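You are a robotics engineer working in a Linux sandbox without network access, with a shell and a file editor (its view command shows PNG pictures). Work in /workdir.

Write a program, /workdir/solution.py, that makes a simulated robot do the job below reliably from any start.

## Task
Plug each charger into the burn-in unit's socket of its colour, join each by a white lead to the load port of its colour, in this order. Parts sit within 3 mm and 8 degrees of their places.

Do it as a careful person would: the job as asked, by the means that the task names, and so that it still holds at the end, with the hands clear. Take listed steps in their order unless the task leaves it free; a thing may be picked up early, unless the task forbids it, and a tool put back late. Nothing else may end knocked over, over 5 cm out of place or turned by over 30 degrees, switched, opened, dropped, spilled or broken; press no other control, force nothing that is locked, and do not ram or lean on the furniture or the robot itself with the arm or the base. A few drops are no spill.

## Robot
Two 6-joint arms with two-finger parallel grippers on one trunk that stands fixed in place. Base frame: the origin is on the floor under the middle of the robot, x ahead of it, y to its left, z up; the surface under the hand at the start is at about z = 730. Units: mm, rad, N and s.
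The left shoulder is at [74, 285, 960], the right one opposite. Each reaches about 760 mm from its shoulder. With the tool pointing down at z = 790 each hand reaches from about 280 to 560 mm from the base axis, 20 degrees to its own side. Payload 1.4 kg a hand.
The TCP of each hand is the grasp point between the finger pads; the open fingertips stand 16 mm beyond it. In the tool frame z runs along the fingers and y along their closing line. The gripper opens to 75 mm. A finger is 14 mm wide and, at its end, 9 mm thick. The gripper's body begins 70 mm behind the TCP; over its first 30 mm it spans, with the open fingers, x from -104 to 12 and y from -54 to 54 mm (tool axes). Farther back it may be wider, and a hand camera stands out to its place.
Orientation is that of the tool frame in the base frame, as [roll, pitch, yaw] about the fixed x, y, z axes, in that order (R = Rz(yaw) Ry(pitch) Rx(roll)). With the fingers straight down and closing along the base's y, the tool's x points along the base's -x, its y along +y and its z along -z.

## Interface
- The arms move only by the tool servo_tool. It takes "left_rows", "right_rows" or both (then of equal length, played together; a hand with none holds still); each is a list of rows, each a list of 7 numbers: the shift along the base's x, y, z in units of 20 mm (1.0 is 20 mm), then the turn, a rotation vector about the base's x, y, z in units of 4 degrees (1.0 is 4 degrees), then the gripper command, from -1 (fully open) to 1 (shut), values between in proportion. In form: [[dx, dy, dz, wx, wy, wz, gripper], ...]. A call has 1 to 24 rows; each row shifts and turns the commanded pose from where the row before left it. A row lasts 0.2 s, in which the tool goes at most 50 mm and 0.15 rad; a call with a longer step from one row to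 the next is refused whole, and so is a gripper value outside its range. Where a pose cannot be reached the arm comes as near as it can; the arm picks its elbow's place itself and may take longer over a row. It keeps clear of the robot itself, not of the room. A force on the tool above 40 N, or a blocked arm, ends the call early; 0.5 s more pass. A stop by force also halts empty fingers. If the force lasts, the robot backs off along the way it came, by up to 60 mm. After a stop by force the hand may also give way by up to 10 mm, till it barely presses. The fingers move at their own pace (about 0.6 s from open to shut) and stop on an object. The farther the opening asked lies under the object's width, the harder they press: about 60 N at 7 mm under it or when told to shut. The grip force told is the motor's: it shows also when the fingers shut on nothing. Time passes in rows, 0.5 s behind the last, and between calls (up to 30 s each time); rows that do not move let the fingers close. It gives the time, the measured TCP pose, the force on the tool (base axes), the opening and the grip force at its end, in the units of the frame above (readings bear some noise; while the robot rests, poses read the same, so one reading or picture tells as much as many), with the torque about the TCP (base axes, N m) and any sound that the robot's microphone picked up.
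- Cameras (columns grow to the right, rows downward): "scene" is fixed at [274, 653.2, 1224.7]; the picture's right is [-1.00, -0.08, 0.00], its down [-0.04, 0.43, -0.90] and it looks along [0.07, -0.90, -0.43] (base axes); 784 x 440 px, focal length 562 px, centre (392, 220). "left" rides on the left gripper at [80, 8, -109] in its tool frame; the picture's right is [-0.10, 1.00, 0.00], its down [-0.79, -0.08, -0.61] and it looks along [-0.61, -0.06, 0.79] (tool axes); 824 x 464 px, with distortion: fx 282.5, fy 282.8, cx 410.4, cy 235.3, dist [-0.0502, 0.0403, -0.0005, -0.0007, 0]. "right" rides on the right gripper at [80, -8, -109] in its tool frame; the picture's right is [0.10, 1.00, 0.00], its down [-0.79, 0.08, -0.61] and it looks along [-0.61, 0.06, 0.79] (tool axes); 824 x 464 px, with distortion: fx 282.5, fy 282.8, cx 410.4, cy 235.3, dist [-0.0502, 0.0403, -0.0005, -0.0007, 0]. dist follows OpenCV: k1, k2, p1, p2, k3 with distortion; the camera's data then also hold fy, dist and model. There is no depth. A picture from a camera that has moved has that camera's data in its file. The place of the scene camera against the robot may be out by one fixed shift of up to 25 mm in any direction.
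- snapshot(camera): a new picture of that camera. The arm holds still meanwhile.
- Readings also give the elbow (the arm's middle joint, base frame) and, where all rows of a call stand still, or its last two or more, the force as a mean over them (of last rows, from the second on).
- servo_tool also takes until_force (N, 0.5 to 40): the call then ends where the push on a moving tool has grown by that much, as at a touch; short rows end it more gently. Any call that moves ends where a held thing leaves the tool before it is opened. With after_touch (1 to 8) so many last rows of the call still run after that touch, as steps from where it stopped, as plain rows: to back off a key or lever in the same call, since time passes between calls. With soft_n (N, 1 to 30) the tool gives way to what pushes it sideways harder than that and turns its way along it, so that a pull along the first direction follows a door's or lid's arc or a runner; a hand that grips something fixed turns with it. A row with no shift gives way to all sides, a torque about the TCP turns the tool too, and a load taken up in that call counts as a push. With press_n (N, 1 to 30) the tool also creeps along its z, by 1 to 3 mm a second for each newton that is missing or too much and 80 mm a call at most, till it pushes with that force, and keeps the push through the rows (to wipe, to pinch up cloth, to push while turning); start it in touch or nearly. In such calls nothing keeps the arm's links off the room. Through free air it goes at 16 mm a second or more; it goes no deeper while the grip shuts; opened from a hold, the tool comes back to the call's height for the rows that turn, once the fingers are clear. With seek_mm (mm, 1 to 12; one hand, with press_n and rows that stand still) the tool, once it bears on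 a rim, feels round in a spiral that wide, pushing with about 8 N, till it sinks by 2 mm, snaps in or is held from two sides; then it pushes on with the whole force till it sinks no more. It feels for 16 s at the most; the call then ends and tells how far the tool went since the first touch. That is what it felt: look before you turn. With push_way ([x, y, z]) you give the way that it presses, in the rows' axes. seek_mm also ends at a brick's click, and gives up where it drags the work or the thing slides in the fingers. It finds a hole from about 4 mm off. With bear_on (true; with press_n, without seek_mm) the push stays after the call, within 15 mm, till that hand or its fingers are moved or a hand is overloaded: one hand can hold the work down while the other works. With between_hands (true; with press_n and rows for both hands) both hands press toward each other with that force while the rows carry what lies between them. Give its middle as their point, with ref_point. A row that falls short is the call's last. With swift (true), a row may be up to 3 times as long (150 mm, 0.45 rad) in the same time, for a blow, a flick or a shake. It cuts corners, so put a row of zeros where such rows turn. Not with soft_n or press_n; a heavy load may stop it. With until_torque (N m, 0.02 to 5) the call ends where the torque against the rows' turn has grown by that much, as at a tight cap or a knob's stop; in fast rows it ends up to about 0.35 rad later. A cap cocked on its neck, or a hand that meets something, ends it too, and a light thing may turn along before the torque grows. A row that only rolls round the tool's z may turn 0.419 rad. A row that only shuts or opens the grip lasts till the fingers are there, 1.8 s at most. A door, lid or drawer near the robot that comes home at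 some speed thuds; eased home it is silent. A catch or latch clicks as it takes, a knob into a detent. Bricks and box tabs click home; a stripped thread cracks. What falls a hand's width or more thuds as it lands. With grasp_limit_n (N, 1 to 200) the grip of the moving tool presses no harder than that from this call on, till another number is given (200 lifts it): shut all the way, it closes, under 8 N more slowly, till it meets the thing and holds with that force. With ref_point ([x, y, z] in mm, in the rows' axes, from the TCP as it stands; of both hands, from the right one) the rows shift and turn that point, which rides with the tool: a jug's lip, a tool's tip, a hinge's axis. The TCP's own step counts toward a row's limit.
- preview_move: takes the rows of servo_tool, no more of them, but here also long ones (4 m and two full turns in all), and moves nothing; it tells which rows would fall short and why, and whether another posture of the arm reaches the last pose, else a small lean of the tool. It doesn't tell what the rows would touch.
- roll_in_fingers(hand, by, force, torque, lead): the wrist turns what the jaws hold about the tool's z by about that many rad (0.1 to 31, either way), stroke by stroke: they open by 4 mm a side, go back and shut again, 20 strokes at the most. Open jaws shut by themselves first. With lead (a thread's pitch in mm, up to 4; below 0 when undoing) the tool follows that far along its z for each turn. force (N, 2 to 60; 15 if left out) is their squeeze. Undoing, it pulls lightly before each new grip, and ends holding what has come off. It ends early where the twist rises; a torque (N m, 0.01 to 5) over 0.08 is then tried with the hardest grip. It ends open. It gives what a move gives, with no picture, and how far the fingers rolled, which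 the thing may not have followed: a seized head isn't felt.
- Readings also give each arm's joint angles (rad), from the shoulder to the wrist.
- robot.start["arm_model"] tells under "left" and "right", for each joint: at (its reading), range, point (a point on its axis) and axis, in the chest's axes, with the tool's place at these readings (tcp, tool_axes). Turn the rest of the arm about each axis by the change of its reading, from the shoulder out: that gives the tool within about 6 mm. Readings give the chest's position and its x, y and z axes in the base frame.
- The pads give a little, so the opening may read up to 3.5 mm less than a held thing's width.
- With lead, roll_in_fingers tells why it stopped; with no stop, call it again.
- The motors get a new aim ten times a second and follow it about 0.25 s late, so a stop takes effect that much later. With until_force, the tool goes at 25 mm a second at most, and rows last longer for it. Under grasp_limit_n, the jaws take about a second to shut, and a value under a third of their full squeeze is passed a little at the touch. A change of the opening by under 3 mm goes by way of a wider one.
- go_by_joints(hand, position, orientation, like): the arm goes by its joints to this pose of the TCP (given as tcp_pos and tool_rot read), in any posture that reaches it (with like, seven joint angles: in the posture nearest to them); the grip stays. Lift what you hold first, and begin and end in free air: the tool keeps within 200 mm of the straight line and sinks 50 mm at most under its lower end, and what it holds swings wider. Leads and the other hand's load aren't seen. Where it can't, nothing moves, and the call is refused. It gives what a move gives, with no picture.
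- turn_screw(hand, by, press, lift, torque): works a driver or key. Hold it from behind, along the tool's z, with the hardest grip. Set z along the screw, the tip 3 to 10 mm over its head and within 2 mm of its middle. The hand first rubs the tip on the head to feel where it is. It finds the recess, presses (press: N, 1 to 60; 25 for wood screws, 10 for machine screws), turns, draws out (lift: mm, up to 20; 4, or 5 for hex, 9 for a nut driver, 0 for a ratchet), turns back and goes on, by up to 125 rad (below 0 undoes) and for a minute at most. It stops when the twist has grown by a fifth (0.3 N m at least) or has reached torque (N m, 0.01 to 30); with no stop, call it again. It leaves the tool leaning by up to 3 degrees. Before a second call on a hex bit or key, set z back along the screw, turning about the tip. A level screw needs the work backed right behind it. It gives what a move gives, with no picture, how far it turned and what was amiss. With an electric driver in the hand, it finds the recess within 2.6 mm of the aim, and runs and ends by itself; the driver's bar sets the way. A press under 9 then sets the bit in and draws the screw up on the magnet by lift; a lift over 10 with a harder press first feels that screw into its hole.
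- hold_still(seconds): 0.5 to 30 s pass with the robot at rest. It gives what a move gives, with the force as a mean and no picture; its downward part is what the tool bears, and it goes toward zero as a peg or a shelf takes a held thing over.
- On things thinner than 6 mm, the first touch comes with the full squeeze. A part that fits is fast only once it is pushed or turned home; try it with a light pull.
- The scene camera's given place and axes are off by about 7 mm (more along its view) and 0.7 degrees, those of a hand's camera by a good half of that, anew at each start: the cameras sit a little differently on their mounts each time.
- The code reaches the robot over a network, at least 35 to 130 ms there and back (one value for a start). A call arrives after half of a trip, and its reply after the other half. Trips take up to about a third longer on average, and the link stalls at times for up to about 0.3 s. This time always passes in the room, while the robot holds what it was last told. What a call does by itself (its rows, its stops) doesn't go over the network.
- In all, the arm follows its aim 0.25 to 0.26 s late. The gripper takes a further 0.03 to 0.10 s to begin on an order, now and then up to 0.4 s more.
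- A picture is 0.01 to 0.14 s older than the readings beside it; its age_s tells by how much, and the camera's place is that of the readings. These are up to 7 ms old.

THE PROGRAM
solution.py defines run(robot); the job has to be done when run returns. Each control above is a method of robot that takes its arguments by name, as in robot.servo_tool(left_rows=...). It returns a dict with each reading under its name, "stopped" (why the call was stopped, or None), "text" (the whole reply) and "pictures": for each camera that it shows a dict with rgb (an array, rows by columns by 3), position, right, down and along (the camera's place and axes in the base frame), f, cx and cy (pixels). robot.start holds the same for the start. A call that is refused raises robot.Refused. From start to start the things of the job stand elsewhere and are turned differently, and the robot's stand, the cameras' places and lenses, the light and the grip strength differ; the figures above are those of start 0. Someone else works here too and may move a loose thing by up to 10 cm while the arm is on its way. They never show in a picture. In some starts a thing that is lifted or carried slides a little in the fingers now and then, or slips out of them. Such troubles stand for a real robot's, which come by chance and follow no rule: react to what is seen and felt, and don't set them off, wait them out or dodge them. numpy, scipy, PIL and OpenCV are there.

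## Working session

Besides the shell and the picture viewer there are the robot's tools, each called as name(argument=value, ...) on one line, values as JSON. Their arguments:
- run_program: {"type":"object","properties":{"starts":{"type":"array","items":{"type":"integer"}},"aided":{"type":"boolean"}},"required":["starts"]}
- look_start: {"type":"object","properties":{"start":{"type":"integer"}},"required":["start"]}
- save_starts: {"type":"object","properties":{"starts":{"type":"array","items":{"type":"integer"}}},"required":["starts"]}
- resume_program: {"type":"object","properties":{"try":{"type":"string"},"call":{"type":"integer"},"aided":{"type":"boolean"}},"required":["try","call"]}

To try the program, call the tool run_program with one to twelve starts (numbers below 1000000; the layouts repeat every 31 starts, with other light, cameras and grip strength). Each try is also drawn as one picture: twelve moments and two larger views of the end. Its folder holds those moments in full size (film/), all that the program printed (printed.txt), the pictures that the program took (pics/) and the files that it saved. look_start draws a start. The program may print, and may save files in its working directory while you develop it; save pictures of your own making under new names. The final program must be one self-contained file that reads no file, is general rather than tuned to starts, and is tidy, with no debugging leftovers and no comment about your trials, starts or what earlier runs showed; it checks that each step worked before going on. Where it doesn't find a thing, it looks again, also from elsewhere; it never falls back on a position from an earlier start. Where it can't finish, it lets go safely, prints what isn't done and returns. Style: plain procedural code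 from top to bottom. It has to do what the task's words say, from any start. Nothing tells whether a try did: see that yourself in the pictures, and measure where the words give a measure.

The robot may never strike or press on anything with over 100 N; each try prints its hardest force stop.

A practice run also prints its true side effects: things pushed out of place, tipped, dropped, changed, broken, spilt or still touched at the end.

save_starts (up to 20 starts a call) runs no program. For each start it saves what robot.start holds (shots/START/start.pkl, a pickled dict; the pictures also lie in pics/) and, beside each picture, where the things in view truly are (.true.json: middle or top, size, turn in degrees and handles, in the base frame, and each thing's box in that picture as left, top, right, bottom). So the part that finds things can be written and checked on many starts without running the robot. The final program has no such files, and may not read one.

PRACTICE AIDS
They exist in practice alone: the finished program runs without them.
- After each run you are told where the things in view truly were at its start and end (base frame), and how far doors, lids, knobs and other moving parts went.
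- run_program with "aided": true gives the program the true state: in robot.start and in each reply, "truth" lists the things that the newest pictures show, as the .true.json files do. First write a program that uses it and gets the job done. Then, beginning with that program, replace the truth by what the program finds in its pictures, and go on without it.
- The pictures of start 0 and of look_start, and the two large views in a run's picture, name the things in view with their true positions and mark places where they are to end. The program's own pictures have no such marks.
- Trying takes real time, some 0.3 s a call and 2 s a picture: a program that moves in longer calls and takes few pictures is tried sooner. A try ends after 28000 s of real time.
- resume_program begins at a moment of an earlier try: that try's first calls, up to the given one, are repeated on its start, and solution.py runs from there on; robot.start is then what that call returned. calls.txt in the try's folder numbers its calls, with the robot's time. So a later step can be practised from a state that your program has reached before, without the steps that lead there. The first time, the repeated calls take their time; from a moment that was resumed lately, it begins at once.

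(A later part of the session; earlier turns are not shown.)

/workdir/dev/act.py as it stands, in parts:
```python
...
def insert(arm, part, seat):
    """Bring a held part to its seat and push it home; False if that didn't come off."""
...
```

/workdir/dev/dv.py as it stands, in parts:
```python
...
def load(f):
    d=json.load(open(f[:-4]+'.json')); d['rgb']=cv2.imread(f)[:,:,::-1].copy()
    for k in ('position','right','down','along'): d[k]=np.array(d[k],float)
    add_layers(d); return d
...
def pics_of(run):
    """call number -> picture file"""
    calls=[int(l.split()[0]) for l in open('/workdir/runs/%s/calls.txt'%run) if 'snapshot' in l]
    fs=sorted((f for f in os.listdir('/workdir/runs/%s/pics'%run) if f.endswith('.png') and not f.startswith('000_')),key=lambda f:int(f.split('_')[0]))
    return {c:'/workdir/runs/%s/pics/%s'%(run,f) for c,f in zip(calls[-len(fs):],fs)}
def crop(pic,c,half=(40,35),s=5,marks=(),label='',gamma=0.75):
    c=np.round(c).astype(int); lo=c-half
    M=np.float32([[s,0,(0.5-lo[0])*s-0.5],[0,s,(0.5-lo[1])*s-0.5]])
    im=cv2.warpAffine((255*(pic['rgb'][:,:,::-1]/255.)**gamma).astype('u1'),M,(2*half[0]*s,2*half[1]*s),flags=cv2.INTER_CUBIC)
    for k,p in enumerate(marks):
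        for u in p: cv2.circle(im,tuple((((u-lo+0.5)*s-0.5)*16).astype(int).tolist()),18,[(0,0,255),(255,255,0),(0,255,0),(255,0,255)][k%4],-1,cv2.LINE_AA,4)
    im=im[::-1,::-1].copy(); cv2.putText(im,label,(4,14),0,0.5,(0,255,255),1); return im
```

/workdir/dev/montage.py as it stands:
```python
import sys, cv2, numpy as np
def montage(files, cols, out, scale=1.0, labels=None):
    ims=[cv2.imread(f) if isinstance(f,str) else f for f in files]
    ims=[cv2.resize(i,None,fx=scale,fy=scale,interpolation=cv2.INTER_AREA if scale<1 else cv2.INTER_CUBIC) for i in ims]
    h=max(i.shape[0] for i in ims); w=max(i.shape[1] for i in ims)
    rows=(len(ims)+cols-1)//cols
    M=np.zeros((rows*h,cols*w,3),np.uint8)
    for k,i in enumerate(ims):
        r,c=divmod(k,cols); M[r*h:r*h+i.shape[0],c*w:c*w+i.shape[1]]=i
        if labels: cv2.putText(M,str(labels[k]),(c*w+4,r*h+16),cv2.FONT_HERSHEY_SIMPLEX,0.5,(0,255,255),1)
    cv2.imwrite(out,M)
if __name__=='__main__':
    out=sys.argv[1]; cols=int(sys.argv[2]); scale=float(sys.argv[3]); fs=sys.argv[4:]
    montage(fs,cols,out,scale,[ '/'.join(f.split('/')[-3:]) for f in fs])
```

View /workdir/runs/014_start0/film.png

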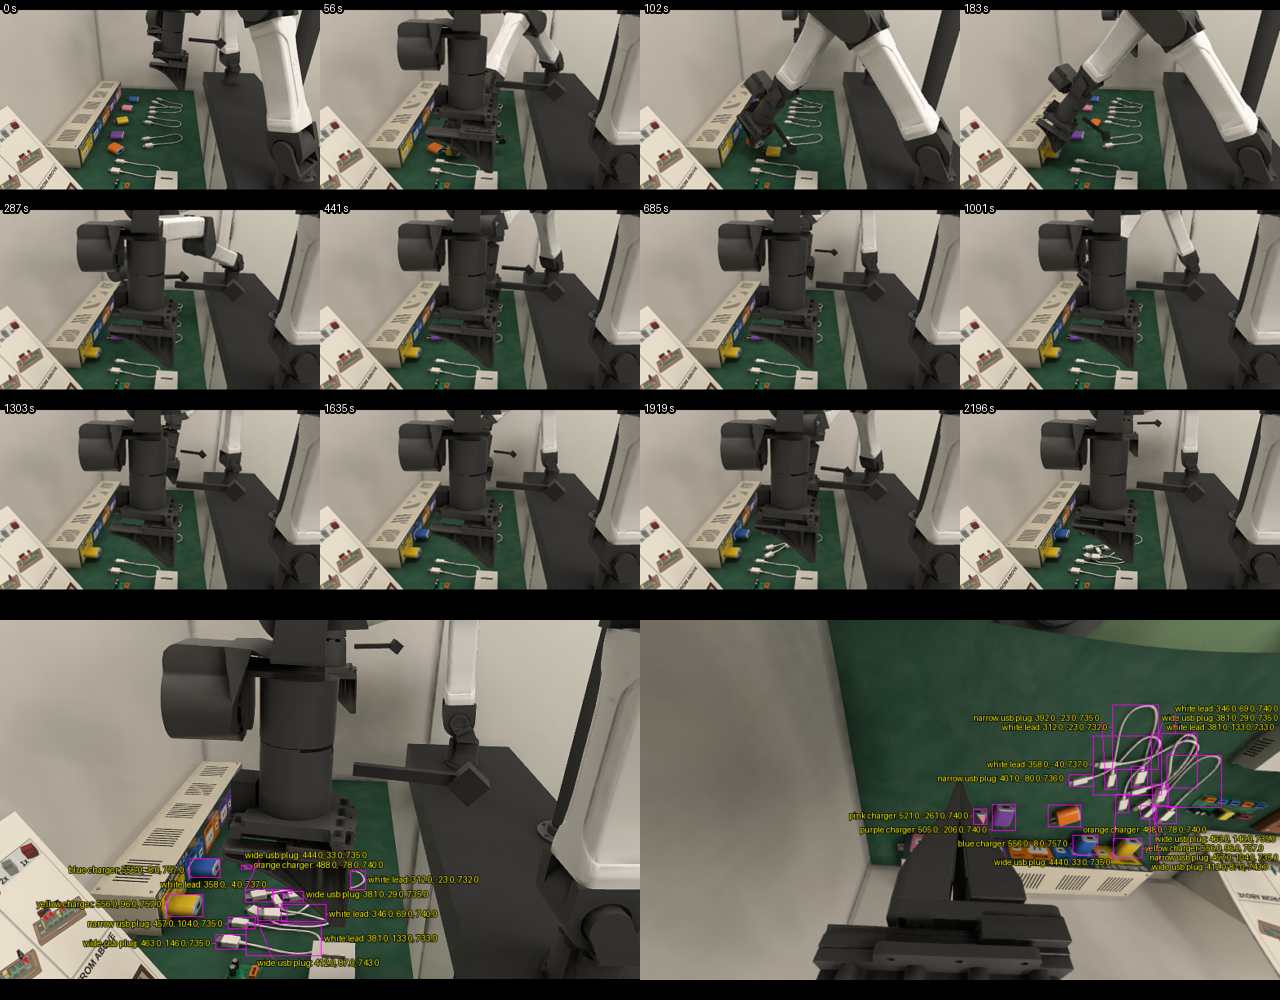

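```bash
cd /workdir; cat runs/014_start1/out.txt | grep -v " pick " | sed -e 's/SURVEY \[[^]]*\]/SURVEY/' -e 's/stops so far.*N | stopped/stopped/' -e 's/q[0-9.]* \[[^]]*\] F/F/' | cut -c1-150 | head -190
```

```text
bearings 0.65 0.96 [  79.7    8.5 -105.7  -28.5  -31.3   91.7]
bearings 0.61 1.00 [  81.5   -9.7 -104.6  -30.6  -27.8   81. ]
{'yellow': 208.0, 'blue': 104.0, 'orange': 0.0, 'purple': -104.0, 'pink': -208.0}
10 t=22 SURVEY #1 or(-42,187,-19)91 pu(-51,75,12)97 ye(-72,7,3)97 pi(-48,-135,-23)96 bl(-47,-234,1)97 wi(-166,262,24)82 na(-148,224,23)85 wi(-135,83,-
SET ASIDE right charger yellow [-72.8   7.6   3.2] [-90. 266.   0.] [-25.5   0.    9.3   0.  160.    0. ] 0
  gripped 37.3 [ 0.6 -1.4 -1.1 -0.3  0.1 -0.1]
31 t=61 SURVEY #2 ye(-91,268,0)97 or(-42,187,-17)95 pu(-51,75,12)98 pi(-48,-135,-23)95 bl(-47,-234,1)98 wi(-166,262,24)87 na(-148,224,23)79 wi(-136,83
PLUG IN charger orange [-42.3 187.8 -17.8] to 0.0 right overlap 0
  gripped 37.0 [ 0.6 -0.   0.9 -0.1  0.1 -0.6]
  search 0.62 0.68 [ -4.9  -0.1   8.6   0.  -10.1   0. ]
47  in hand q0.62 U0.90 3.5 [ 0.6 -0.   1.  -0.   0.   0. ] 37.0 or[457, -165, 776] y-2.0 t90
49   tip U0.89 1.4 [-7.5 -3.2 -0.6  0.1  0.4 -0.6] F [-2.3 -0.5  0.8] or[483, -165, 756] y-1.0 t89 
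51   tip U0.90 3.4 [-0.8  4.5 -1.3  0.2  0.   0.2] F [-11.8  -1.    1. ] or[490, -158, 756] y0.0 t89 
53   tip U0.90 0.5 [ 1.5  0.1  0.8  0.3 -0.5  0.1] F [-4.8 -2.6 -6.1] or[492, -162, 757] y0.0 t90 
55   tip U0.88 1.2 [ 4.3  0.2  0.8  0.6 -0.6  0.1] F [-8.3 -0.1 -6.2] or[495, -162, 757] y0.0 t89 
57   tip U0.89 0.4 [ 8.7  0.2  0.9  0.9 -0.8 -0. ] F [-11.1  -0.6  -5.1] or[500, -162, 757] y0.0 t90 
59   tip U0.89 1.0 [10.7  0.2  0.7  0.6 -0.3 -0.1] F [-16.9  -1.8   1.5] or[502, -162, 757] y-1.0 t89 
61   tip U0.88 0.2 [12.9  0.1  0.6  0.5  0.  -0.2] F [-14.5  -0.6   2.6] or[504, -162, 757] y-1.0 t89 
63   tip U0.89 0.5 [14.9  0.2  0.7  0.4 -0.1 -0.1] F [-19.7  -1.6   3.4] or[506, -162, 757] y-1.0 t89 snap
65   tip U0.88 0.7 [15.   0.2  0.7  0.2 -0.1  0.2] F [-19.9   1.2   6.1] or[506, -162, 757] y0.0 t89 snap
  seated? charger U0.93 5.4 q0.88 [-0.3 -0.1  0.2  0.2  1.2 -0.1]
74 t=129 SURVEY #3 ye(-91,268,0)98 pu(-51,75,12)97 pi(-48,-135,-23)96 bl(-47,-234,1)99 wi(-166,262,23)86 na(-148,224,23)85 wi(-135,83,-21)86 na(-151,4
PLUG IN charger yellow [-91.2 268.5   0.1] to 208.0 left overlap 2
   STOP left stopped in row 5 (left hand): the force on the tool passed its limit at 40 N (the readings are from after the stop); the commanded pose i
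87 t=160 SURVEY #4 ye(-91,268,0)96 pu(-51,75,12)100 pi(-48,-135,-23)96 bl(-47,-234,1)99 wi(-165,263,23)83 na(-148,224,22)84 wi(-135,83,-21)84 na(-151,
PLUG IN charger yellow [-91.1 268.7   0.3] to 208.0 left overlap 2
   STOP left stopped in row 4 (left hand): the force on the tool passed its limit at 48 N (the readings are from after the stop); the commanded pose i
106 t=198 SURVEY #5 ye(-91,268,1)94 pu(-51,75,12)98 pi(-48,-136,-24)96 bl(-47,-234,1)97 wi(-166,262,23)87 na(-148,224,23)100 wi(-136,82,-21)85 na(-150
PLUG IN charger yellow [-91.6 268.7   1.1] to 208.0 left overlap 2
   STOP left stopped in row 5 (left hand): the force on the tool passed its limit at 45 N (the readings are from after the stop); the commanded pose i
125 t=252 SURVEY #6 ye(-91,268,0)94 pu(-51,75,12)97 pi(-47,-135,-24)97 bl(-47,-234,1)99 wi(-165,262,23)90 na(-148,224,23)96 wi(-135,82,-21)88 na(-151,
PLUG IN charger yellow [-91.1 268.1   0.7] to 208.0 left overlap 2
   STOP left stopped in row 5 (left hand): the force on the tool passed its limit at 51 N (the readings are from after the stop); the commanded pose i
144 t=307 SURVEY #7 ye(-90,268,0)95 pu(-51,75,12)98 pi(-47,-135,-23)97 bl(-47,-234,1)98 wi(-166,262,23)87 na(-148,224,23)84 wi(-135,83,-21)88 na(-151,
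PLUG IN charger yellow [-90.5 268.1   0.9] to 208.0 left overlap 2
172 t=368 SURVEY #8 ye(-90,268,0)95 pu(-51,75,12)97 pi(-48,-135,-24)97 bl(-47,-234,1)100 wi(-165,263,23)92 na(-148,224,23)100 wi(-135,82,-21)84 na(-15
PLUG IN charger yellow [-90.7 268.2   0.9] to 208.0 left overlap 2
   STOP left stopped in row 5 (left hand): the force on the tool passed its limit at 46 N (the readings are from after the stop); the commanded pose i
191 t=423 SURVEY #9 ye(-91,268,0)94 pu(-51,75,12)97 pi(-48,-135,-24)98 bl(-47,-234,1)99 wi(-166,262,23)87 na(-148,224,23)95 wi(-136,83,-21)94 na(-150,
SET ASIDE right charger blue [ -47.9 -234.8    1.2] [-50. 125.   0.] [-25.5   0.    9.3   0.  160.    0. ] 0
  gripped 37.1 [-0.8  2.6  0.6 -0.   1.  -0.5]
217 t=484 SURVEY #10 ye(-91,268,1)95 bl(-49,124,2)97 pu(-52,74,14)99 pi(-48,-135,-23)98 wi(-166,262,23)92 na(-148,224,23)94 wi(-136,83,-20)89 na(-151,
PLUG IN charger pink [ -48.  -135.9  -23.7] to -208.0 right overlap 0
  gripped 37.2 [-1.5  1.2  0.   0.9  1.3 -0.6]
  search 0.66 0.73 [-1.3  0.1  4.4 -0.1 -5.3  0. ]
237  in hand q0.66 U0.73 3.5 [-1.5  0.1  0.1 -0.   1.6 -0. ] 37.2 pi[462, -373, 766] y-1.0 t91
239   tip U0.72 1.5 [-4.2 -2.4 -5.4  0.1 -0.9  1.2] F [-1.7  0.5  0.7] pi[485, -373, 751] y1.0 t91 snap
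241   tip U0.76 3.4 [ 3.1  0.3  0.3 -0.3 -1.8  1.2] F [-5.7  0.3 -6.9] pi[493, -370, 757] y1.0 t91 snap
243   tip U0.75 1.0 [13.9  0.3  0.4  0.2 -2.5  1.2] F [-16.2   1.3   4.7] pi[504, -370, 756] y1.0 t92 
   STOP right heard: snap | stopped in row 4 (right hand): the force on the tool passed its limit at 40 N (the readings are from after the stop); the 
245   tip U0.75 3.7 [16.3  0.4 -1.8  1.   0.5  1.2] F [-7.   0.7  9.1] pi[506, -370, 756] y1.0 t92 snap
247   tip U0.76 4.5 [16.3  0.3 -1.5 -0.4 -0.7  0.4] F [-15.7   0.3   2.1] pi[506, -370, 756] y0.0 t92 snap
  seated? charger U0.79 4.3 q0.89 [-0.8  0.1  0.1 -0.5 -0.5 -0.1]
262 t=565 SURVEY #11 ye(-90,267,0)97 bl(-49,125,2)98 pu(-52,74,14)99 wi(-166,263,23)91 na(-148,224,23)98 wi(-136,83,-21)86 na(-150,43,-21)98 wi(-192,-
PLUG IN charger purple [-52.7  74.2  15. ] to -104.0 right overlap 0
  gripped 37.0 [-1.1  2.6 -0.3  0.3  0.5  0.3]
  search 0.62 0.75 [ -5.1  -0.1   9.1   0.  -10.7   0. ]
276  in hand q0.62 U0.78 2.5 [-1.1  0.1 -0.2 -0.1  0.5  0. ] 37.0 pu[459, -264, 775] y0.0 t89
278   tip U0.75 0.5 [-3.1 -0.4  2.8 -0.3 -0.4 -0.2] F [-2.8 -0.1  0.9] pu[487, -266, 759] y0.0 t90 snap
280   tip U0.71 3.2 [ 3.3  0.2  0.6 -0.1 -1.7 -0.2] F [-3.5  0.6 -5. ] pu[493, -266, 757] y0.0 t91 snap
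282   tip U0.71 1.8 [ 8.1  0.1  0.7  0.1 -0.5 -0.1] F [-9.5 -1.2 -5.8] pu[498, -266, 758] y0.0 t89 
284   tip U0.70 0.5 [11.2  0.1  0.6 -0.1  0.  -0. ] F [-15.4  -0.5  -2.7] pu[501, -266, 758] y0.0 t89 
286   tip U0.70 0.8 [13.7  0.1  0.5 -0.2  0.3 -0. ] F [-15.6  -0.8   3.7] pu[503, -266, 758] y0.0 t88 
288   tip U0.69 0.6 [16.   0.1  0.5 -0.2  0.3 -0.1] F [-22.3  -2.6   7.1] pu[506, -266, 758] y0.0 t89 snap
290   tip U0.67 1.4 [16.   0.1  0.5 -0.3  0.3 -0.1] F [-22.2  -1.2   6.3] pu[506, -266, 758] y0.0 t89 snap
  seated? charger U0.79 4.6 q0.86 [-0.3 -0.   0.1 -0.2  1.1 -0. ]
305 t=639 SURVEY #12 ye(-91,267,0)96 bl(-49,124,2)100 wi(-166,262,23)89 na(-148,224,23)97 wi(-136,83,-21)87 na(-151,43,-21)98 wi(-192,-1,5)91 na(-188,
PLUG IN charger blue [-50.  124.6   2. ] to 104.0 right overlap 0
  gripped 37.2 [-0.9 -1.   0.6  1.   0.4 -0.3]
  search 0.63 0.68 [-2.3  0.   6.4  0.  -8.4 -0. ]
323  in hand q0.63 U0.69 2.9 [-0.9  0.1  0.4  0.1  0.2 -0.1] 37.2 bl[462, -57, 777] y-1.0 t90
325   tip U0.73 0.4 [-4.3 -1.2  1.  -0.5 -0.3 -0.3] F [-0.3 -0.8 -1. ] bl[486, -59, 758] y-1.0 t90 snap
327   tip U0.73 2.7 [ 3.2  0.9  0.5 -0.1 -1.2 -0.3] F [-4.8 -1.2 -3.5] bl[494, -57, 757] y-1.0 t91 snap
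329   tip U0.73 1.7 [ 9.2  0.8  0.7 -0.1 -1.  -0.3] F [-10.9  -1.6  -5.2] bl[500, -57, 757] y-1.0 t90 
331   tip U0.72 1.1 [10.7  0.8  0.5 -0.4  0.2  0.1] F [-14.8  -1.7   0.1] bl[501, -58, 758] y-1.0 t89 
333   tip U0.71 1.4 [11.2  0.8  0.6 -0.3  0.   0.1] F [-18.5  -1.7  -0.3] bl[502, -58, 758] y-1.0 t89 
335   tip U0.73 0.9 [15.   0.8  0.7 -0.2 -0.3  0.3] F [-22.1  -2.8   0.4] bl[506, -58, 757] y-1.0 t89 snap
337   tip U0.73 0.7 [15.2  0.8  0.6 -0.6  0.1  0.6] F [-27.3  -2.2   4. ] bl[506, -58, 758] y0.0 t89 snap
  seated? charger U0.78 7.2 q0.88 [-0.3 -0.1  0.3  0.2  1.1 -0.2]
STATE s1 call 341
346 t=708 SURVEY #13 ye(-91,268,0)97 wi(-165,262,23)80 na(-148,224,23)77 wi(-135,83,-22)86 na(-151,44,-21)99 wi(-192,-2,5)89 na(-188,-43,5)94 wi(-149,
PLUG IN wide None [-173.2 -184.8   -4.3] to -208.0 right overlap 0
   STOP right stopped in row 9 (right hand): the force on the tool passed its limit at 58 N (the readings are from after the stop) (hand on the robot'
   STOP right stopped in row 1 (right hand): the arm was blocked (hand on the robot's body); the commanded pose is now the measured one
355 t=727 SURVEY #14 ye(-91,268,0)92 wi(-165,263,23)86 na(-148,224,23)81 wi(-136,83,-21)87 na(-150,43,-21)97 wi(-192,-2,5)92 na(-187,-44,5)93 wi(-149,
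PLUG IN wide None [-172.9 -185.1   -4.7] to -208.0 right overlap 0
   STOP right stopped in row 9 (right hand): the force on the tool passed its limit at 54 N (the readings are from after the stop) (hand on the robot'
   STOP right right hand out of reach, approached as far as the arm can: row 1 (row 1: the arm would meet the robot's body; short by 9.0 mm and 0.017 
370 t=749 SURVEY #15 ye(-91,268,1)95 wi(-166,262,23)91 na(-148,224,23)98 wi(-135,83,-21)83 na(-151,43,-21)100 wi(-192,-2,5)89 na(-188,-43,5)95 wi(-149
PLUG IN wide None [-173.  -184.6   -4.1] to -208.0 right overlap 0
   STOP right stopped in row 9 (right hand): the force on the tool passed its limit at 62 N (the readings are from after the stop) (hand on the robot'
   STOP right right hand out of reach, approached as far as the arm can: row 1 (row 1: the arm would meet the robot's body; short by 9.0 mm and 0.017 
384 t=779 SURVEY #16 ye(-90,268,0)95 wi(-165,262,23)84 na(-148,224,23)99 wi(-136,82,-21)86 na(-151,43,-21)100 wi(-192,-1,5)90 na(-188,-44,5)95 wi(-149
PLUG IN wide None [-172.8 -185.1   -4.6] to -208.0 right overlap 0
   STOP right stopped in row 9 (right hand): the force on the tool passed its limit at 59 N (the readings are from after the stop) (hand on the robot'
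   STOP right right hand out of reach, approached as far as the arm can: row 1 (row 1: the arm would meet the robot's body; short by 9.0 mm and 0.017 
399 t=813 SURVEY #17 ye(-91,268,0)96 wi(-166,263,23)89 na(-148,224,23)96 wi(-136,82,-21)85 na(-151,44,-21)99 wi(-192,-1,5)92 na(-188,-43,5)97 wi(-149,
PLUG IN wide None [-172.7 -185.1   -4.8] to -208.0 right overlap 0
   STOP right stopped in row 9 (right hand): the force on the tool passed its limit at 58 N (the readings are from after the stop) (hand on the robot'
   STOP right right hand out of reach, approached as far as the arm can: row 1 (row 1: the arm would meet the robot's body; short by 10.0 mm and 0.017
413 t=849 SURVEY #18 ye(-90,267,0)95 wi(-166,262,23)90 na(-147,224,23)97 wi(-136,82,-21)87 na(-150,44,-21)98 wi(-192,-1,5)91 na(-188,-43,5)98 wi(-149,
PLUG IN wide None [-172.9 -185.    -4.8] to -208.0 None overlap 0
SET ASIDE right wide None [-172.9 -185.    -4.8] [-120. -208.    0.] [-18.5   0.   13.8   0.  160.    0. ] 0
  gripped 15.7 [ 0.6 -0.7  0.5 -0.3  0.1 -0.3]
448 t=905 SURVEY #19 ye(-91,268,0)96 wi(-166,263,23)90 na(-149,224,23)83 wi(-136,83,-21)87 na(-151,44,-20)98 wi(-192,-2,5)92 na(-187,-44,5)91 wi(-149,
PLUG IN wide None [-127.  -211.8  -19.1] to -208.0 right overlap 0
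  gripped 15.6 [ 2.7  0.3  0.2 -0.1 -0.6  0.3]
  search 0.61 0.80 [-2.  -0.  -0.   0.   1.5  0. ]
468  in hand q0.61 U0.66 1.3 [ 2.7 -0.1 -0.2 -0.  -0.5  0. ] 15.6 
470   tip U0.67 1.6 [-5.8  0.   3.3  0.3 -0.3  0.8] F [-0.9 -0.1  1. ] pi[506, -370, 757] y0.0 t91 snap
472   tip U0.68 3.2 [ 2.   0.4  2.2  0.2 -1.1  0.8] F [-10.2   1.2   2. ] pi[506, -370, 757] y0.0 t91 snap
474   tip U0.65 2.1 [ 2.3  0.3  1.4 -0.2 -0.   0.6] F [-15.5   0.2   1.1] pi[506, -370, 757] y0.0 t91 
476   tip U0.67 2.2 [ 2.4  0.2  1.3 -0.2 -0.3  0.6] F [-17.6   1.   -1.9] pi[506, -370, 757] y0.0 t90 
478   tip U0.64 1.1 [ 2.5 -0.   1.3 -0.1 -0.3  0.5] F [-22.7   0.4  -1. ] pi[506, -370, 757] y0.0 t90 
480   tip U0.65 1.3 [ 2.4 -0.1  1.5 -0.1 -0.1  0.5] F [-25.8   0.6  -0.3] pi[506, -370, 757] y0.0 t90 
  search 0.54 0.64 [-1.5  0.   0.2 -0.   2.  -0. ]
484  in hand q0.54 U0.66 8.4 [ 2.7 -0.1 -0.3 -0.  -0.4  0. ] 15.6 
486   tip U0.66 2.2 [-5.9  0.8  4.5  0.2  0.   0.6] F [-0.9 -0.1  0.5] pi[506, -370, 757] y0.0 t90 
488   tip U0.67 3.8 [ 2.3 -0.   1.7  0.1 -1.4  0.7] F [-8.7  1.9 -1.9] pi[506, -370, 757] y0.0 t90 
490   tip U0.65 1.8 [ 2.5 -0.1  1.5 -0.1 -0.2  0.6] F [-14.9   0.1   0.1] pi[506, -370, 757] y0.0 t90 
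492   tip U0.65 1.8 [ 2.4 -0.1  1.5 -0.1 -0.3  0.5] F [-19.    1.7  -0.4] pi[506, -370, 757] y0.0 t90 
494   tip U0.65 0.9 [ 2.4 -0.1  1.4 -0.4  0.1  0.4] F [-21.7   1.6   0.9] pi[506, -370, 757] y0.0 t90 
496   tip U0.66 1.5 [ 2.4 -0.2  1.4 -0.4  0.1  0.4] F [-27.3   2.1   0.9] pi[506, -370, 757] y0.0 t90 
  search 0.67 0.66 [-0.9 -0.   0.1 -0.   1.6  0. ]
500  in hand q0.67 U0.66 8.4 [ 2.7 -0.2 -0.3  0.  -0.   0. ] 15.6 
502   tip U0.68 1.9 [-7.1  0.5  3.   0.1  0.1  0.8] F [-1.7 -0.3  0.6] pi[506, -370, 757] y0.0 t90 
504   tip U0.66 4.0 [ 2.4 -1.1  2.2  0.1 -1.1  0.6] F [-6.2 -0.3 -0.3] pi[506, -370, 757] y0.0 t90 
506   tip U0.66 1.4 [ 2.4 -1.   2.2 -0.2 -0.6  0.4] F [-12.7   0.2  -1.2] pi[506, -370, 757] y0.0 t90 
508   tip U0.63 1.6 [ 2.4 -0.9  2.2 -0.3  0.1  0.4] F [-19.   -0.1   1.2] pi[506, -370, 757] y0.0 t90 
510   tip U0.65 1.2 [ 2.5 -0.8  1.9 -0.3 -0.   0.4] F [-22.7   0.    0.1] pi[506, -370, 757] y0.0 t90 
512   tip U0.65 1.0 [ 2.5 -0.8  1.8 -0.4 -0.3  0.4] F [-22.7  -0.1   2. ] pi[506, -370, 757] y0.0 t90 
   STOP right stopped in row 9 (right hand): the force on the tool passed its limit at 48 N (the readings are from after the stop); the commanded pose
  search 0.25 0.86 [ 1.7  0.   8.5  0.  -6.6 -0. ]
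516  in hand q0.86 U0.67 8.2 [ 4.4 -0.2  8.2  0.  -6.6  0. ] 15.6 
   STOP right stopped in row 8 (right hand): the force on the tool passed its limit at 62 N (the readings are from after the stop); the commanded pose
532 t=1031 SURVEY #20 ye(-90,267,0)96 wi(-166,262,23)90 na(-148,224,23)92 wi(-135,82,-21)85 na(-150,43,-21)99 wi(-192,-1,5)88 na(-188,-43,5)97 wi(-149
PLUG IN wide None [-136.1 -169.9    1.8] to -208.0 right overlap 0
  gripped 15.4 [ 1.3 -1.6  0.3  0.1 -0.7 -0.2]
  search 0.63 0.66 [ 0.3 -0.   0.6 -0.   2.8 -0. ]
548  in hand q0.63 U0.66 1.4 [ 1.4 -0.1  1.1 -0.  -0.4  0. ] 15.4 
550   tip U0.65 1.5 [-7.   1.9  5.2 -0.1 -0.2  0.9] F [-0.6  0.4  0.2] pi[505, -370, 756] y0.0 t92 
552   tip U0.67 3.3 [ 0.8 -1.4 -0.8 -0.2 -0.9  0.7] F [-7.1  0.6 -0.3] pi[505, -370, 757] y1.0 t90 
554   tip U0.67 0.6 [ 1.3 -0.8  0.2 -0.7 -1.1  0.7] F [-10.9   0.8   0.2] pi[505, -370, 757] y1.0 t89 
556   tip U0.67 0.3 [ 1.6 -0.4  0.6 -0.6 -1.1  0.6] F [-11.4   0.4   0.8] pi[505, -370, 758] y0.0 t89 
558   tip U0.64 0.5 [ 1.6 -0.7 -1.8 -0.5 -1.1  0.5] F [-10.9   0.    3.8] pi[505, -370, 756] y0.0 t91 
  search 0.61 0.69 [-0.3  0.  -0.1  0.   3.1 -0. ]
561  in hand q0.61 U0.65 2.4 [ 1.4 -0.1  1.1 -0.  -0.3  0. ] 15.4 
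563   tip U0.69 1.9 [-5.5 -0.1  3.2 -0.1 -0.1  0.7] F [-0.7  0.  -1.2] pi[505, -370, 758] y0.0 t88 
565   tip U0.68 3.4 [ 1.  -0.3  1.5 -0.5 -1.   0.6] F [-9.7  1.1 -2.4] pi[505, -370, 758] y0.0 t88 
567   tip U0.67 0.6 [ 0.5 -0.4  1.1 -0.6 -1.3  0.5] F [-6.4  1.2 -1. ] pi[505, -370, 758] y0.0 t88 
569   tip U0.66 0.3 [ 0.7 -1.1 -0.3 -0.6 -1.4  0.4] F [-8.3  0.8  0.8] pi[505, -370, 757] y1.0 t89 
571   tip U0.68 0.8 [ 1.   0.6  0.2 -0.7 -1.   0.5] F [-9.   0.5  1.1] pi[506, -370, 757] y-1.0 t89 
  search 0.60 0.67 [ 0.9 -0.  -0.4 -0.   6.4  0. ]
574  in hand q0.60 U0.68 2.2 [ 1.4 -0.1  1.1 -0.  -0.3  0. ] 15.4 
576   tip U0.68 2.2 [-6.4  1.3  3.4 -0.1 -0.3  0.8] F [-1.7 -0.2 -0.5] pi[506, -370, 758] y0.0 t88 
578   tip U0.68 3.1 [ 1.8 -1.2 -0.2 -0.3 -0.9  0.6] F [-9.6  0.2 -0.1] pi[506, -370, 757] y1.0 t89 
580   tip U0.68 0.2 [ 1.  -0.4  1.1 -0.5 -1.1  0.6] F [-8.9  1.3 -2.5] pi[506, -370, 758] y0.0 t88 
582   tip U0.68 0.2 [ 1.2 -0.9  1.  -0.3 -0.8  0.5] F [-8.9  2.  -0.9] pi[506, -370, 758] y0.0 t88 
584   tip U0.65 0.4 [ 1.4 -0.9 -1.  -0.7 -0.9  0.4] F [-9.3  1.   1.2] pi[506, -370, 757] y0.0 t90 
  search 0.61 0.64 [ 0.9 -0.  -0.5 -0.   6.3  0. ]
587  in hand q0.61 U0.66 2.2 [ 1.4 -0.1  1.1 -0.  -0.2  0. ] 15.4 
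589   tip U0.68 2.8 [-5.   0.3  3.5 -0.4 -0.3  1. ] F [-1.6 -0.5  0.3] pi[506, -370, 758] y0.0 t88 
591   tip U0.67 3.2 [ 1.1 -1.2  0.4 -0.6 -1.2  0.6] F [-5.6 -0.9 -0.9] pi[506, -370, 757] y1.0 t89 
593   tip U0.67 0.2 [ 1.5 -0.9 -0.5 -0.5 -1.1  0.5] F [-9.  -0.1  0.3] pi[506, -370, 757] y1.0 t90 
595   tip U0.66 0.4 [ 1.2  0.1 -0.9 -0.6 -1.1  0.6] F [-5.2  1.1  0.5] pi[506, -370, 757] y0.0 t90 
597   tip U0.68 1.3 [ 0.1 -0.3  1.3 -0.4 -1.   0.6] F [-7.5  0.9 -2.4] pi[506, -370, 758] y0.0 t88 
  search 0.61 0.65 [ 0.9 -0.  -0.6 -0.   6.4  0. ]
600  in hand q0.61 U0.65 2.5 [ 1.4 -0.1  1.1 -0.  -0.2  0. ] 15.4 
602   tip U0.69 2.0 [-4.5 -0.6  2.7 -0.2 -0.1  0.8] F [-1.1  0.   0.8] pi[506, -370, 758] y0.0 t88 
604   tip U0.67 3.5 [ 1.3 -0.4  1.1 -0.2 -1.1  0.6] F [-8.1  0.2 -2.4] pi[506, -370, 758] y0.0 t88 
606   tip U0.68 0.4 [ 1.4 -0.1  0.5 -0.3 -1.2  0.6] F [-8.7  1.7 -0.2] pi[506, -370, 757] y0.0 t89 
608   tip U0.68 0.7 [ 1.7 -0.9  0.4 -0.2 -1.2  0.6] F [-11.2   0.5   0. ] pi[506, -370, 757] y1.0 t89 
610   tip U0.67 0.6 [ 1.4 -0.1 -1.3 -0.8 -1.   0.5] F [-8.2  0.6  1. ] pi[506, -370, 757] y0.0 t91 
621 t=1210 SURVEY #21 ye(-91,268,0)94 wi(-166,263,23)84 na(-148,224,23)80 wi(-135,83,-21)82 na(-151,43,-21)98 wi(-192,-1,5)90 na(-188,-43,5)94 wi(-149
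PLUG IN wide None [-120.7 -209.    -0.3] to -104.0 right overlap 0
   STOP right stopped in row 5 (right hand): the force on the tool passed its limit at 41 N (the readings are from after the stop); the commanded pose
632 t=1231 SURVEY #22 ye(-91,268,0)95 wi(-165,263,23)90 na(-148,224,23)78 wi(-135,83,-21)88 na(-150,43,-21)92 wi(-192,-2,5)90 na(-187,-44,5)95 wi(-149
PLUG IN wide None [-120.5 -209.    -0.5] to -104.0 right overlap 0
  gripped 15.7 [ 1.5  0.2  0.   0.1 -0.4 -0.2]
  search 0.45 0.70 [ 1.6 -0.   8.  -0.  13.3  0. ]
652  in hand q0.70 U0.77 1.8 [ 3.1 -0.   8.1 -0.  12.9  0. ] 15.7 
   STOP right stopped in row 10 (right hand): the force on the tool passed its limit at 40 N (the readings are from after the stop); the commanded pos
668 t=1277 SURVEY #23 ye(-91,268,0)98 wi(-166,262,23)87 na(-148,224,23)95 wi(-136,82,-21)85 na(-151,44,-21)97 wi(-192,-2,5)88 na(-188,-43,5)94 wi(-149
PLUG IN wide None [-108.  -116.     4.1] to -104.0 right overlap 0
   STOP right stopped in row 3 (right hand): the force on the tool passed its limit at 45 N (the readings are from after the stop); the commanded pose
687 t=1314 SURVEY #24 ye(-91,267,0)95 wi(-166,262,23)86 na(-149,224,23)83 wi(-136,83,-21)88 na(-151,43,-21)96 wi(-192,-1,5)90 na(-188,-43,5)96 wi(-149
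PLUG IN wide None [-108.  -116.     4.1] to -104.0 right overlap 0
   STOP right stopped in row 5 (right hand): the force on the tool passed its limit at 40 N (the readings are from after the stop); the commanded pose
704 t=1348 SURVEY #25 ye(-90,267,0)95 wi(-166,262,24)91 na(-148,224,23)98 wi(-136,82,-21)84 na(-151,44,-21)97 wi(-192,-1,5)90 na(-188,-43,5)95 wi(-149
PLUG IN wide None [-108.2 -115.8    3.6] to -104.0 right overlap 0
```

```bash
cd /workdir; cat > dev/t17.py <<'E'
import sys; sys.path.insert(0,'dev')
exec(open('dev/dv.py').read())
ims=[]
for run,calls in (('014_start6',[102,132,317,346,374,408,440,514,818,871,897]),('014_start1',[468,516,548,652])):
    F=pics_of(run)
    for c in calls:
        p=load(F[c]); ims.append(crop(p,np.array([412,222]),(62,58),2,label='%s %d'%(run[-1],c)))
montage(ims,5,'dev/m.png',1)
E
python dev/t17.py
```

```text
(no output)
```

View /workdir/dev/m.png

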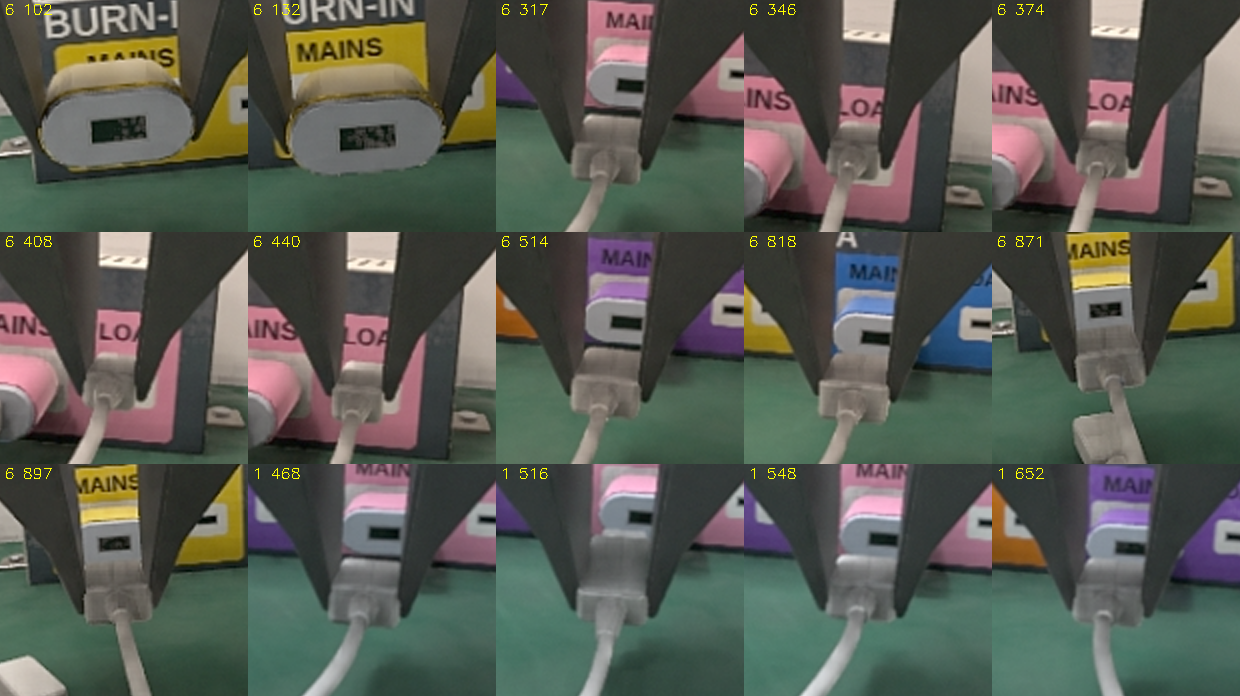

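```bash
cd /workdir; cat runs/014_start1/out.txt | grep -v " pick " | sed -e 's/SURVEY \[[^]]*\]/SURVEY/' -e 's/stops so far.*N | stopped/stopped/' -e 's/q[0-9.]* \[[^]]*\] F/F/' | grep -v "SURVEY\|search" | cut -c1-120 | awk '/^704|^72[0-9]|^7[3-9][0-9] /{f=1} f' | head -120
```

```text
720  in hand q0.68 U0.75 0.8 [-0.8  0.  -1.3 -0.   3.9 -0. ] 15.7 wi[358, -248, 735] y-13.0 t90
722   tip U0.72 2.6 [-7.4  0.6  4.2 -0.   0.3 -0.9] F [-1.1 -0.3  1. ] pu[506, -266, 757] y0.0 t89 
724   tip U0.70 2.9 [ 2.8 -0.2  1.4  0.1 -1.  -0.9] F [-3.4 -0.2 -5. ] pu[506, -266, 758] y0.0 t88 
726   tip U0.72 2.4 [ 4.6 -0.3  1.3  0.6 -0.4 -0.6] F [-8.4  0.3 -7.1] pu[506, -266, 758] y0.0 t88 
728   tip U0.70 1.8 [ 5.5 -0.3  1.4  0.3 -0.1 -0.3] F [-11.7   0.   -8. ] pu[506, -266, 758] y0.0 t88 
730   tip U0.67 1.7 [ 8.  -0.1  2.7  0.3 -0.4 -0.3] F [-12.6  -0.3 -12.4] pu[505, -266, 759] y0.0 t86 snap
732   tip U0.69 0.3 [ 8.9  0.   3.   0.2  0.2 -0.3] F [-11.1  -0.4 -14.2] pu[505, -266, 759] y0.0 t86 snap
734   tip U0.68 0.9 [ 9.2  0.   3.   0.1 -0.1 -0.3] F [-11.2  -0.9 -14.6] pu[505, -266, 759] y0.0 t86 snap
  seated? wide U0.75 9.6 q0.89 [-2.2  0.  -0.2  0.1  0.8  0.5]
  costs [ 97.    1.6  38.2  27.8 166.4]
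PLUG IN narrow None [-139.2 -288.5  -74. ] to -152.1 right overlap 0
  gripped 11.4 [-0.6  0.5 -0.6 -0.1 -0.3  0.3]
757  in hand q0.82 U0.63 3.7 [-6.7  0.4  1.3 -0.  -8.5 -0. ] 11.4 
  costs [ 15.9  75.    2.9   2.9 141.6]
PLUG IN narrow None [-110.7 -167.3  -18.1] to -152.1 right overlap 0
  costs [ 56.    2.7  16.2   2.3 130.9]
PLUG IN narrow None [-111.8 -167.2  -20.2] to -152.1 right overlap 0
   STOP right stopped in row 3 (right hand): the force on the tool passed its limit at 47 N (the readings are from after
  costs [134.9  62.8   2.7   2.1  16.7]
PLUG IN narrow None [-111.4 -167.1  -20.3] to -152.1 right overlap 0
   STOP right stopped in row 3 (right hand): the force on the tool passed its limit at 42 N (the readings are from after
  costs [  2.7 118.4   2.3  44.4  16. ]
PLUG IN narrow None [-111.3 -167.2  -20.2] to -152.1 right overlap 0
  gripped 11.5 [-0.7  0.5 -0.8  0.1 -0.2  1.7]
847  in hand q0.70 U0.62 1.1 [-0.7 -0.1 -0.8 -0.   0.2  0. ] 11.5 
849   tip U0.65 0.8 [-5.7 -0.8  2.6 -0.1 -0.1 -0.1] F [-1.8 -0.3  0.8]  snap
851   tip U0.65 3.0 [ 1.1 -0.9  1.5 -0.2 -1.  -0.2] F [-7.1  1.1  0.5]  snap
853   tip U0.64 0.9 [ 0.1  1.9 -0.6  0.1 -0.6  0.2] F [-10.3  -0.1   1.4]  snap
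855   tip U0.64 0.6 [ 0.8 -1.   0.9  0.1 -1.  -0.1] F [-8.   1.5 -1.8]  snap
857   tip U0.64 0.8 [ 1.5 -0.6  0.3 -0.1 -1.  -0.1] F [-7.1  0.6 -0.4]  snap
860  in hand q0.77 U0.61 1.9 [-2.5 -0.   5.9 -0.  15.2  0. ] 11.5 
   STOP right stopped in row 7 (right hand): the force on the tool passed its limit at 43 N (the readings are from after
  costs [ 40.2  93.5 164.2  23.5   4.6]
PLUG IN narrow None [ -90.4 -107.6   29.5] to -152.1 right overlap 0
  costs [ 93.3  40.3  23.2 164.2   4.7]
PLUG IN narrow None [ -90.2 -107.5   29.3] to -152.1 right overlap 0
  costs [ 93.4 163.9  39.9  24.2   4.5]
PLUG IN narrow None [ -90.5 -108.1   23.9] to -152.1 right overlap 0
PLUG IN wide None [-149.4  -89.4  -13.3] to 0.0 right overlap 0
   STOP right stopped in row 3 (right hand): the force on the tool passed its limit at 43 N (the readings are from after
PLUG IN wide None [-149.6  -89.2  -13.5] to 0.0 right overlap 0
   STOP right stopped in row 3 (right hand): the force on the tool passed its limit at 48 N (the readings are from after
PLUG IN wide None [-149.6  -89.   -14.1] to 0.0 right overlap 0
   STOP right stopped in row 2 (right hand): the force on the tool passed its limit at 46 N (the readings are from after
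PLUG IN wide None [-149.5  -89.2  -13.3] to 0.0 right overlap 0
  gripped 15.6 [ 1.4  0.6  0.4  0.3 -0.4  0.4]
977  in hand q0.62 U0.74 0.4 [ 1.4  0.   0.2  0.  -0.3 -0. ] 15.6 wi[392, -163, 760] y-1.0 t90
979   tip U0.73 2.4 [-4.8  1.5  0.6  0.3 -0.1 -0.5] F [-1.7 -0.7 -0.2] wi[449, -160, 758] y0.0 t90 snap
981   tip U0.73 3.1 [ 1.3  0.8  2.   0.1 -1.1 -0.5] F [-7.7 -1.7 -3.2] wi[455, -161, 759] y-1.0 t91 snap
983   tip U0.73 0.5 [ 2.8  0.9  0.9  0.3 -1.2 -0.6] F [-8.5 -1.5 -0.6] wi[456, -161, 758] y-1.0 t91 snap
985   tip U0.73 2.0 [ 7.5  0.3  1.4  0.1 -0.5 -0.8] F [-11.3  -0.7  -4.2] wi[461, -161, 759] y-1.0 t90 snap
987   tip U0.74 0.5 [ 8.8  0.6  0.1  0.4  0.1 -0.4] F [-15.8  -1.8  -0.5] wi[462, -161, 758] y-1.0 t89 snap
989   tip U0.72 0.8 [ 9.   0.6 -0.4  0.1  0.2 -0.3] F [-21.2  -2.7   1.8] wi[462, -161, 758] y0.0 t89 snap
  seated? wide U0.76 6.0 q0.89 [ 0.1  0.5  0.   0.1  0.8 -0.7]
  costs [ 32.9   1.2   8.9  20.3 105.9]
PLUG IN narrow None [-157.5 -132.4  -49. ] to -48.1 right overlap 0
  gripped 11.6 [-0.4  1.2  0.8 -0.5 -0.4  0.4]
1016  in hand q0.45 U0.67 3.4 [-0.3 -0.1  0.5  0.  -0.3  0. ] 11.6 
1018   tip U0.62 1.4 [-2.3  1.9  2.1  0.4 -0.3 -0.7] F [-2.9 -0.1  0.3]  snap
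1020   tip U0.60 2.9 [-0.7  0.8 -0.3  0.5 -0.7 -0.4] F [-8.2 -0.4 -1.8]  snap
1022   tip U0.60 0.6 [-0.9  0.5 -0.3  0.5 -0.4 -0.3] F [-7.3 -0.9 -3.4]  snap
1024   tip U0.61 0.3 [-1.5  0.5 -0.2  0.5 -0.6 -0.3] F [-5.4 -1.  -4.7]  snap
1026   tip U0.59 0.4 [ 0.3 -0.4 -0.2  0.5 -0.7 -0.4] F [-8.5 -0.3  0.3]  snap
1029  in hand q0.53 U0.65 3.3 [-0.3 -0.1  0.9 -0.  -0.3  0. ] 11.6 
1031   tip U0.62 2.9 [-4.   2.8  1.6  0.3  0.2 -0.7] F [-1.8  0.7  1.2]  snap
1033   tip U0.60 2.9 [-1.6 -2.7 -0.8 -0.4 -0.3 -0.8] F [-9.3 -1.2  0.2]  snap
1035   tip U0.60 0.4 [-1.3 -0.6 -0.2 -0.1 -0.2 -0.7] F [-6.9 -1.5 -3.3]  snap
1037   tip U0.64 0.4 [-1.6  2.3  0.9  0.  -0.  -0.3] F [-9.2 -0.3  0.6]  snap
1039   tip U0.61 0.7 [-1.8 -4.2  0.3 -0.8 -0.3 -1.2] F [-9.6 -1.1  1.4]  snap
1042  in hand q0.68 U0.65 2.8 [ 0.1 -0.2  1.6 -0.  -9.7  0. ] 11.6 
  costs [23.7  2.3 33.5 57.4 45.8]
PLUG IN narrow None [-111.2  -52.7  -21. ] to -48.1 right overlap 0
  gripped 11.7 [ 0.7  0.7 -0.6  0.1 -0.1  1.6]
1064  in hand q0.82 U0.66 1.8 [ 0.7  0.1 -1.1 -0.   3.5 -0. ] 11.7 
1066   tip U0.60 1.4 [-7.5 -0.5 -2.5 -0.   0.7 -1.1] F [-1.4 -0.8  0.7]  snap
1068   tip U0.59 3.1 [ 3.1  2.7  3.9  0.3 -0.5 -0.6] F [-12.   -1.1   0.3]  snap
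1070   tip U0.59 1.0 [ 3.2  2.8 -0.   0.4  0.4 -0. ] F [-18.    0.1   7.1]  
1072   tip U0.60 1.9 [ 3.3  2.6 -0.9  0.6  0.3  0.1] F [-20.7   0.1   1.3]  
1074   tip U0.61 1.1 [ 3.4  2.7 -1.1  0.4  0.5  0.2] F [-23.9  -1.7   1.9]  
1076   tip U0.62 1.3 [ 3.4  2.7 -1.1  0.4  0.3  0.2] F [-28.5  -0.7   1.5]  
1080  in hand q0.47 U0.68 8.2 [ 0.7  0.1 -1.   0.   3.5 -0. ] 11.7 
1082   tip U0.58 2.7 [-4.7  3.1  1.8  0.2 -0.3 -0.6] F [-0.9  0.2 -0.3]  
1084   tip U0.58 3.1 [ 3.  -0.4  3.1  0.5 -1.3 -0.5] F [-11.1  -0.4   1. ]  
1086   tip U0.58 1.3 [ 6.2  0.1  1.4  0.4 -0.2 -0.5] F [-13.6  -1.7   0.7]  
1088   tip U0.58 0.3 [ 9.2  0.3  1.2  0.3 -0.3 -0.5] F [-13.7  -0.8  -2.3]  snap
1090   tip U0.59 0.9 [ 9.2  0.3  1.2  0.3 -0.3 -0.5] F [-11.5  -1.9  -2.8]  snap
  seated? narrow U0.65 3.4 q0.77 [ 1.1  0.2  0.  -0.   1.1 -0.2]
PLUG IN wide None [-192.4   -1.9    5.6] to 104.0 None overlap 0
SET ASIDE right wide None [-192.4   -1.9    5.6] [-120.  125.    0.] [-18.5   0.   13.8   0.  160.    0. ] 0
  gripped 15.5 [ 0.4 -1.   0.3  0.2 -0.2 -0.4]
PLUG IN wide None [ -82.9  -62.4 -172.2] to 104.0 None overlap 17
SET ASIDE right wide None [ -82.9  -62.4 -172.2] [-82.   96.  -86.1] [  -7.5   -0.    13.8 -177.3    0.    31.3] 0
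PLUG IN wide None [ -82.6  -62.4 -172.1] to 104.0 None overlap 28
SET ASIDE right wide None [ -82.6  -62.4 -172.1] [-84.   96.  -86.1] [ -22.7   -0.    13.8 -169.1    0.    61.6] 7
PLUG IN wide None [ -82.7  -62.5 -171.9] to 104.0 None overlap 29
SET ASIDE right wide None [ -82.7  -62.5 -171.9] [-85.   96.  -85.9] [ -22.7   -0.    13.8 -169.1    0.    61.6] 6
PLUG IN wide None [ -82.9  -62.7 -171.2] to 104.0 None overlap 27
SET ASIDE right wide None [ -82.9  -62.7 -171.2] [-85.   97.  -85.6] [ -22.7   -0.    13.8 -169.1    0.    61.6] 7
PLUG IN wide None [ -82.7  -62.5 -171.5] to 104.0 None overlap 27
SET ASIDE right wide None [ -82.7  -62.5 -171.5] [-84.   97.  -85.8] [ -22.7   -0.    13.8 -169.1    0.    61.6] 7
PLUG IN wide None [ -83.4  -62.5 -171.5] to 104.0 None overlap 28
SET ASIDE right wide None [ -83.4  -62.5 -171.5] [-84.   97.  -85.7] [  -2.7   -0.    13.8 -169.1    0.    61.6] 7
PLUG IN wide None [ -82.6  -62.4 -171.1] to 104.0 None overlap 27
SET ASIDE right wide None [ -82.6  -62.4 -171.1] [-84.   98.  -85.5] [  -2.7   -0.    13.8 -169.1    0.    61.6] 8
END 1289 2379.1
```

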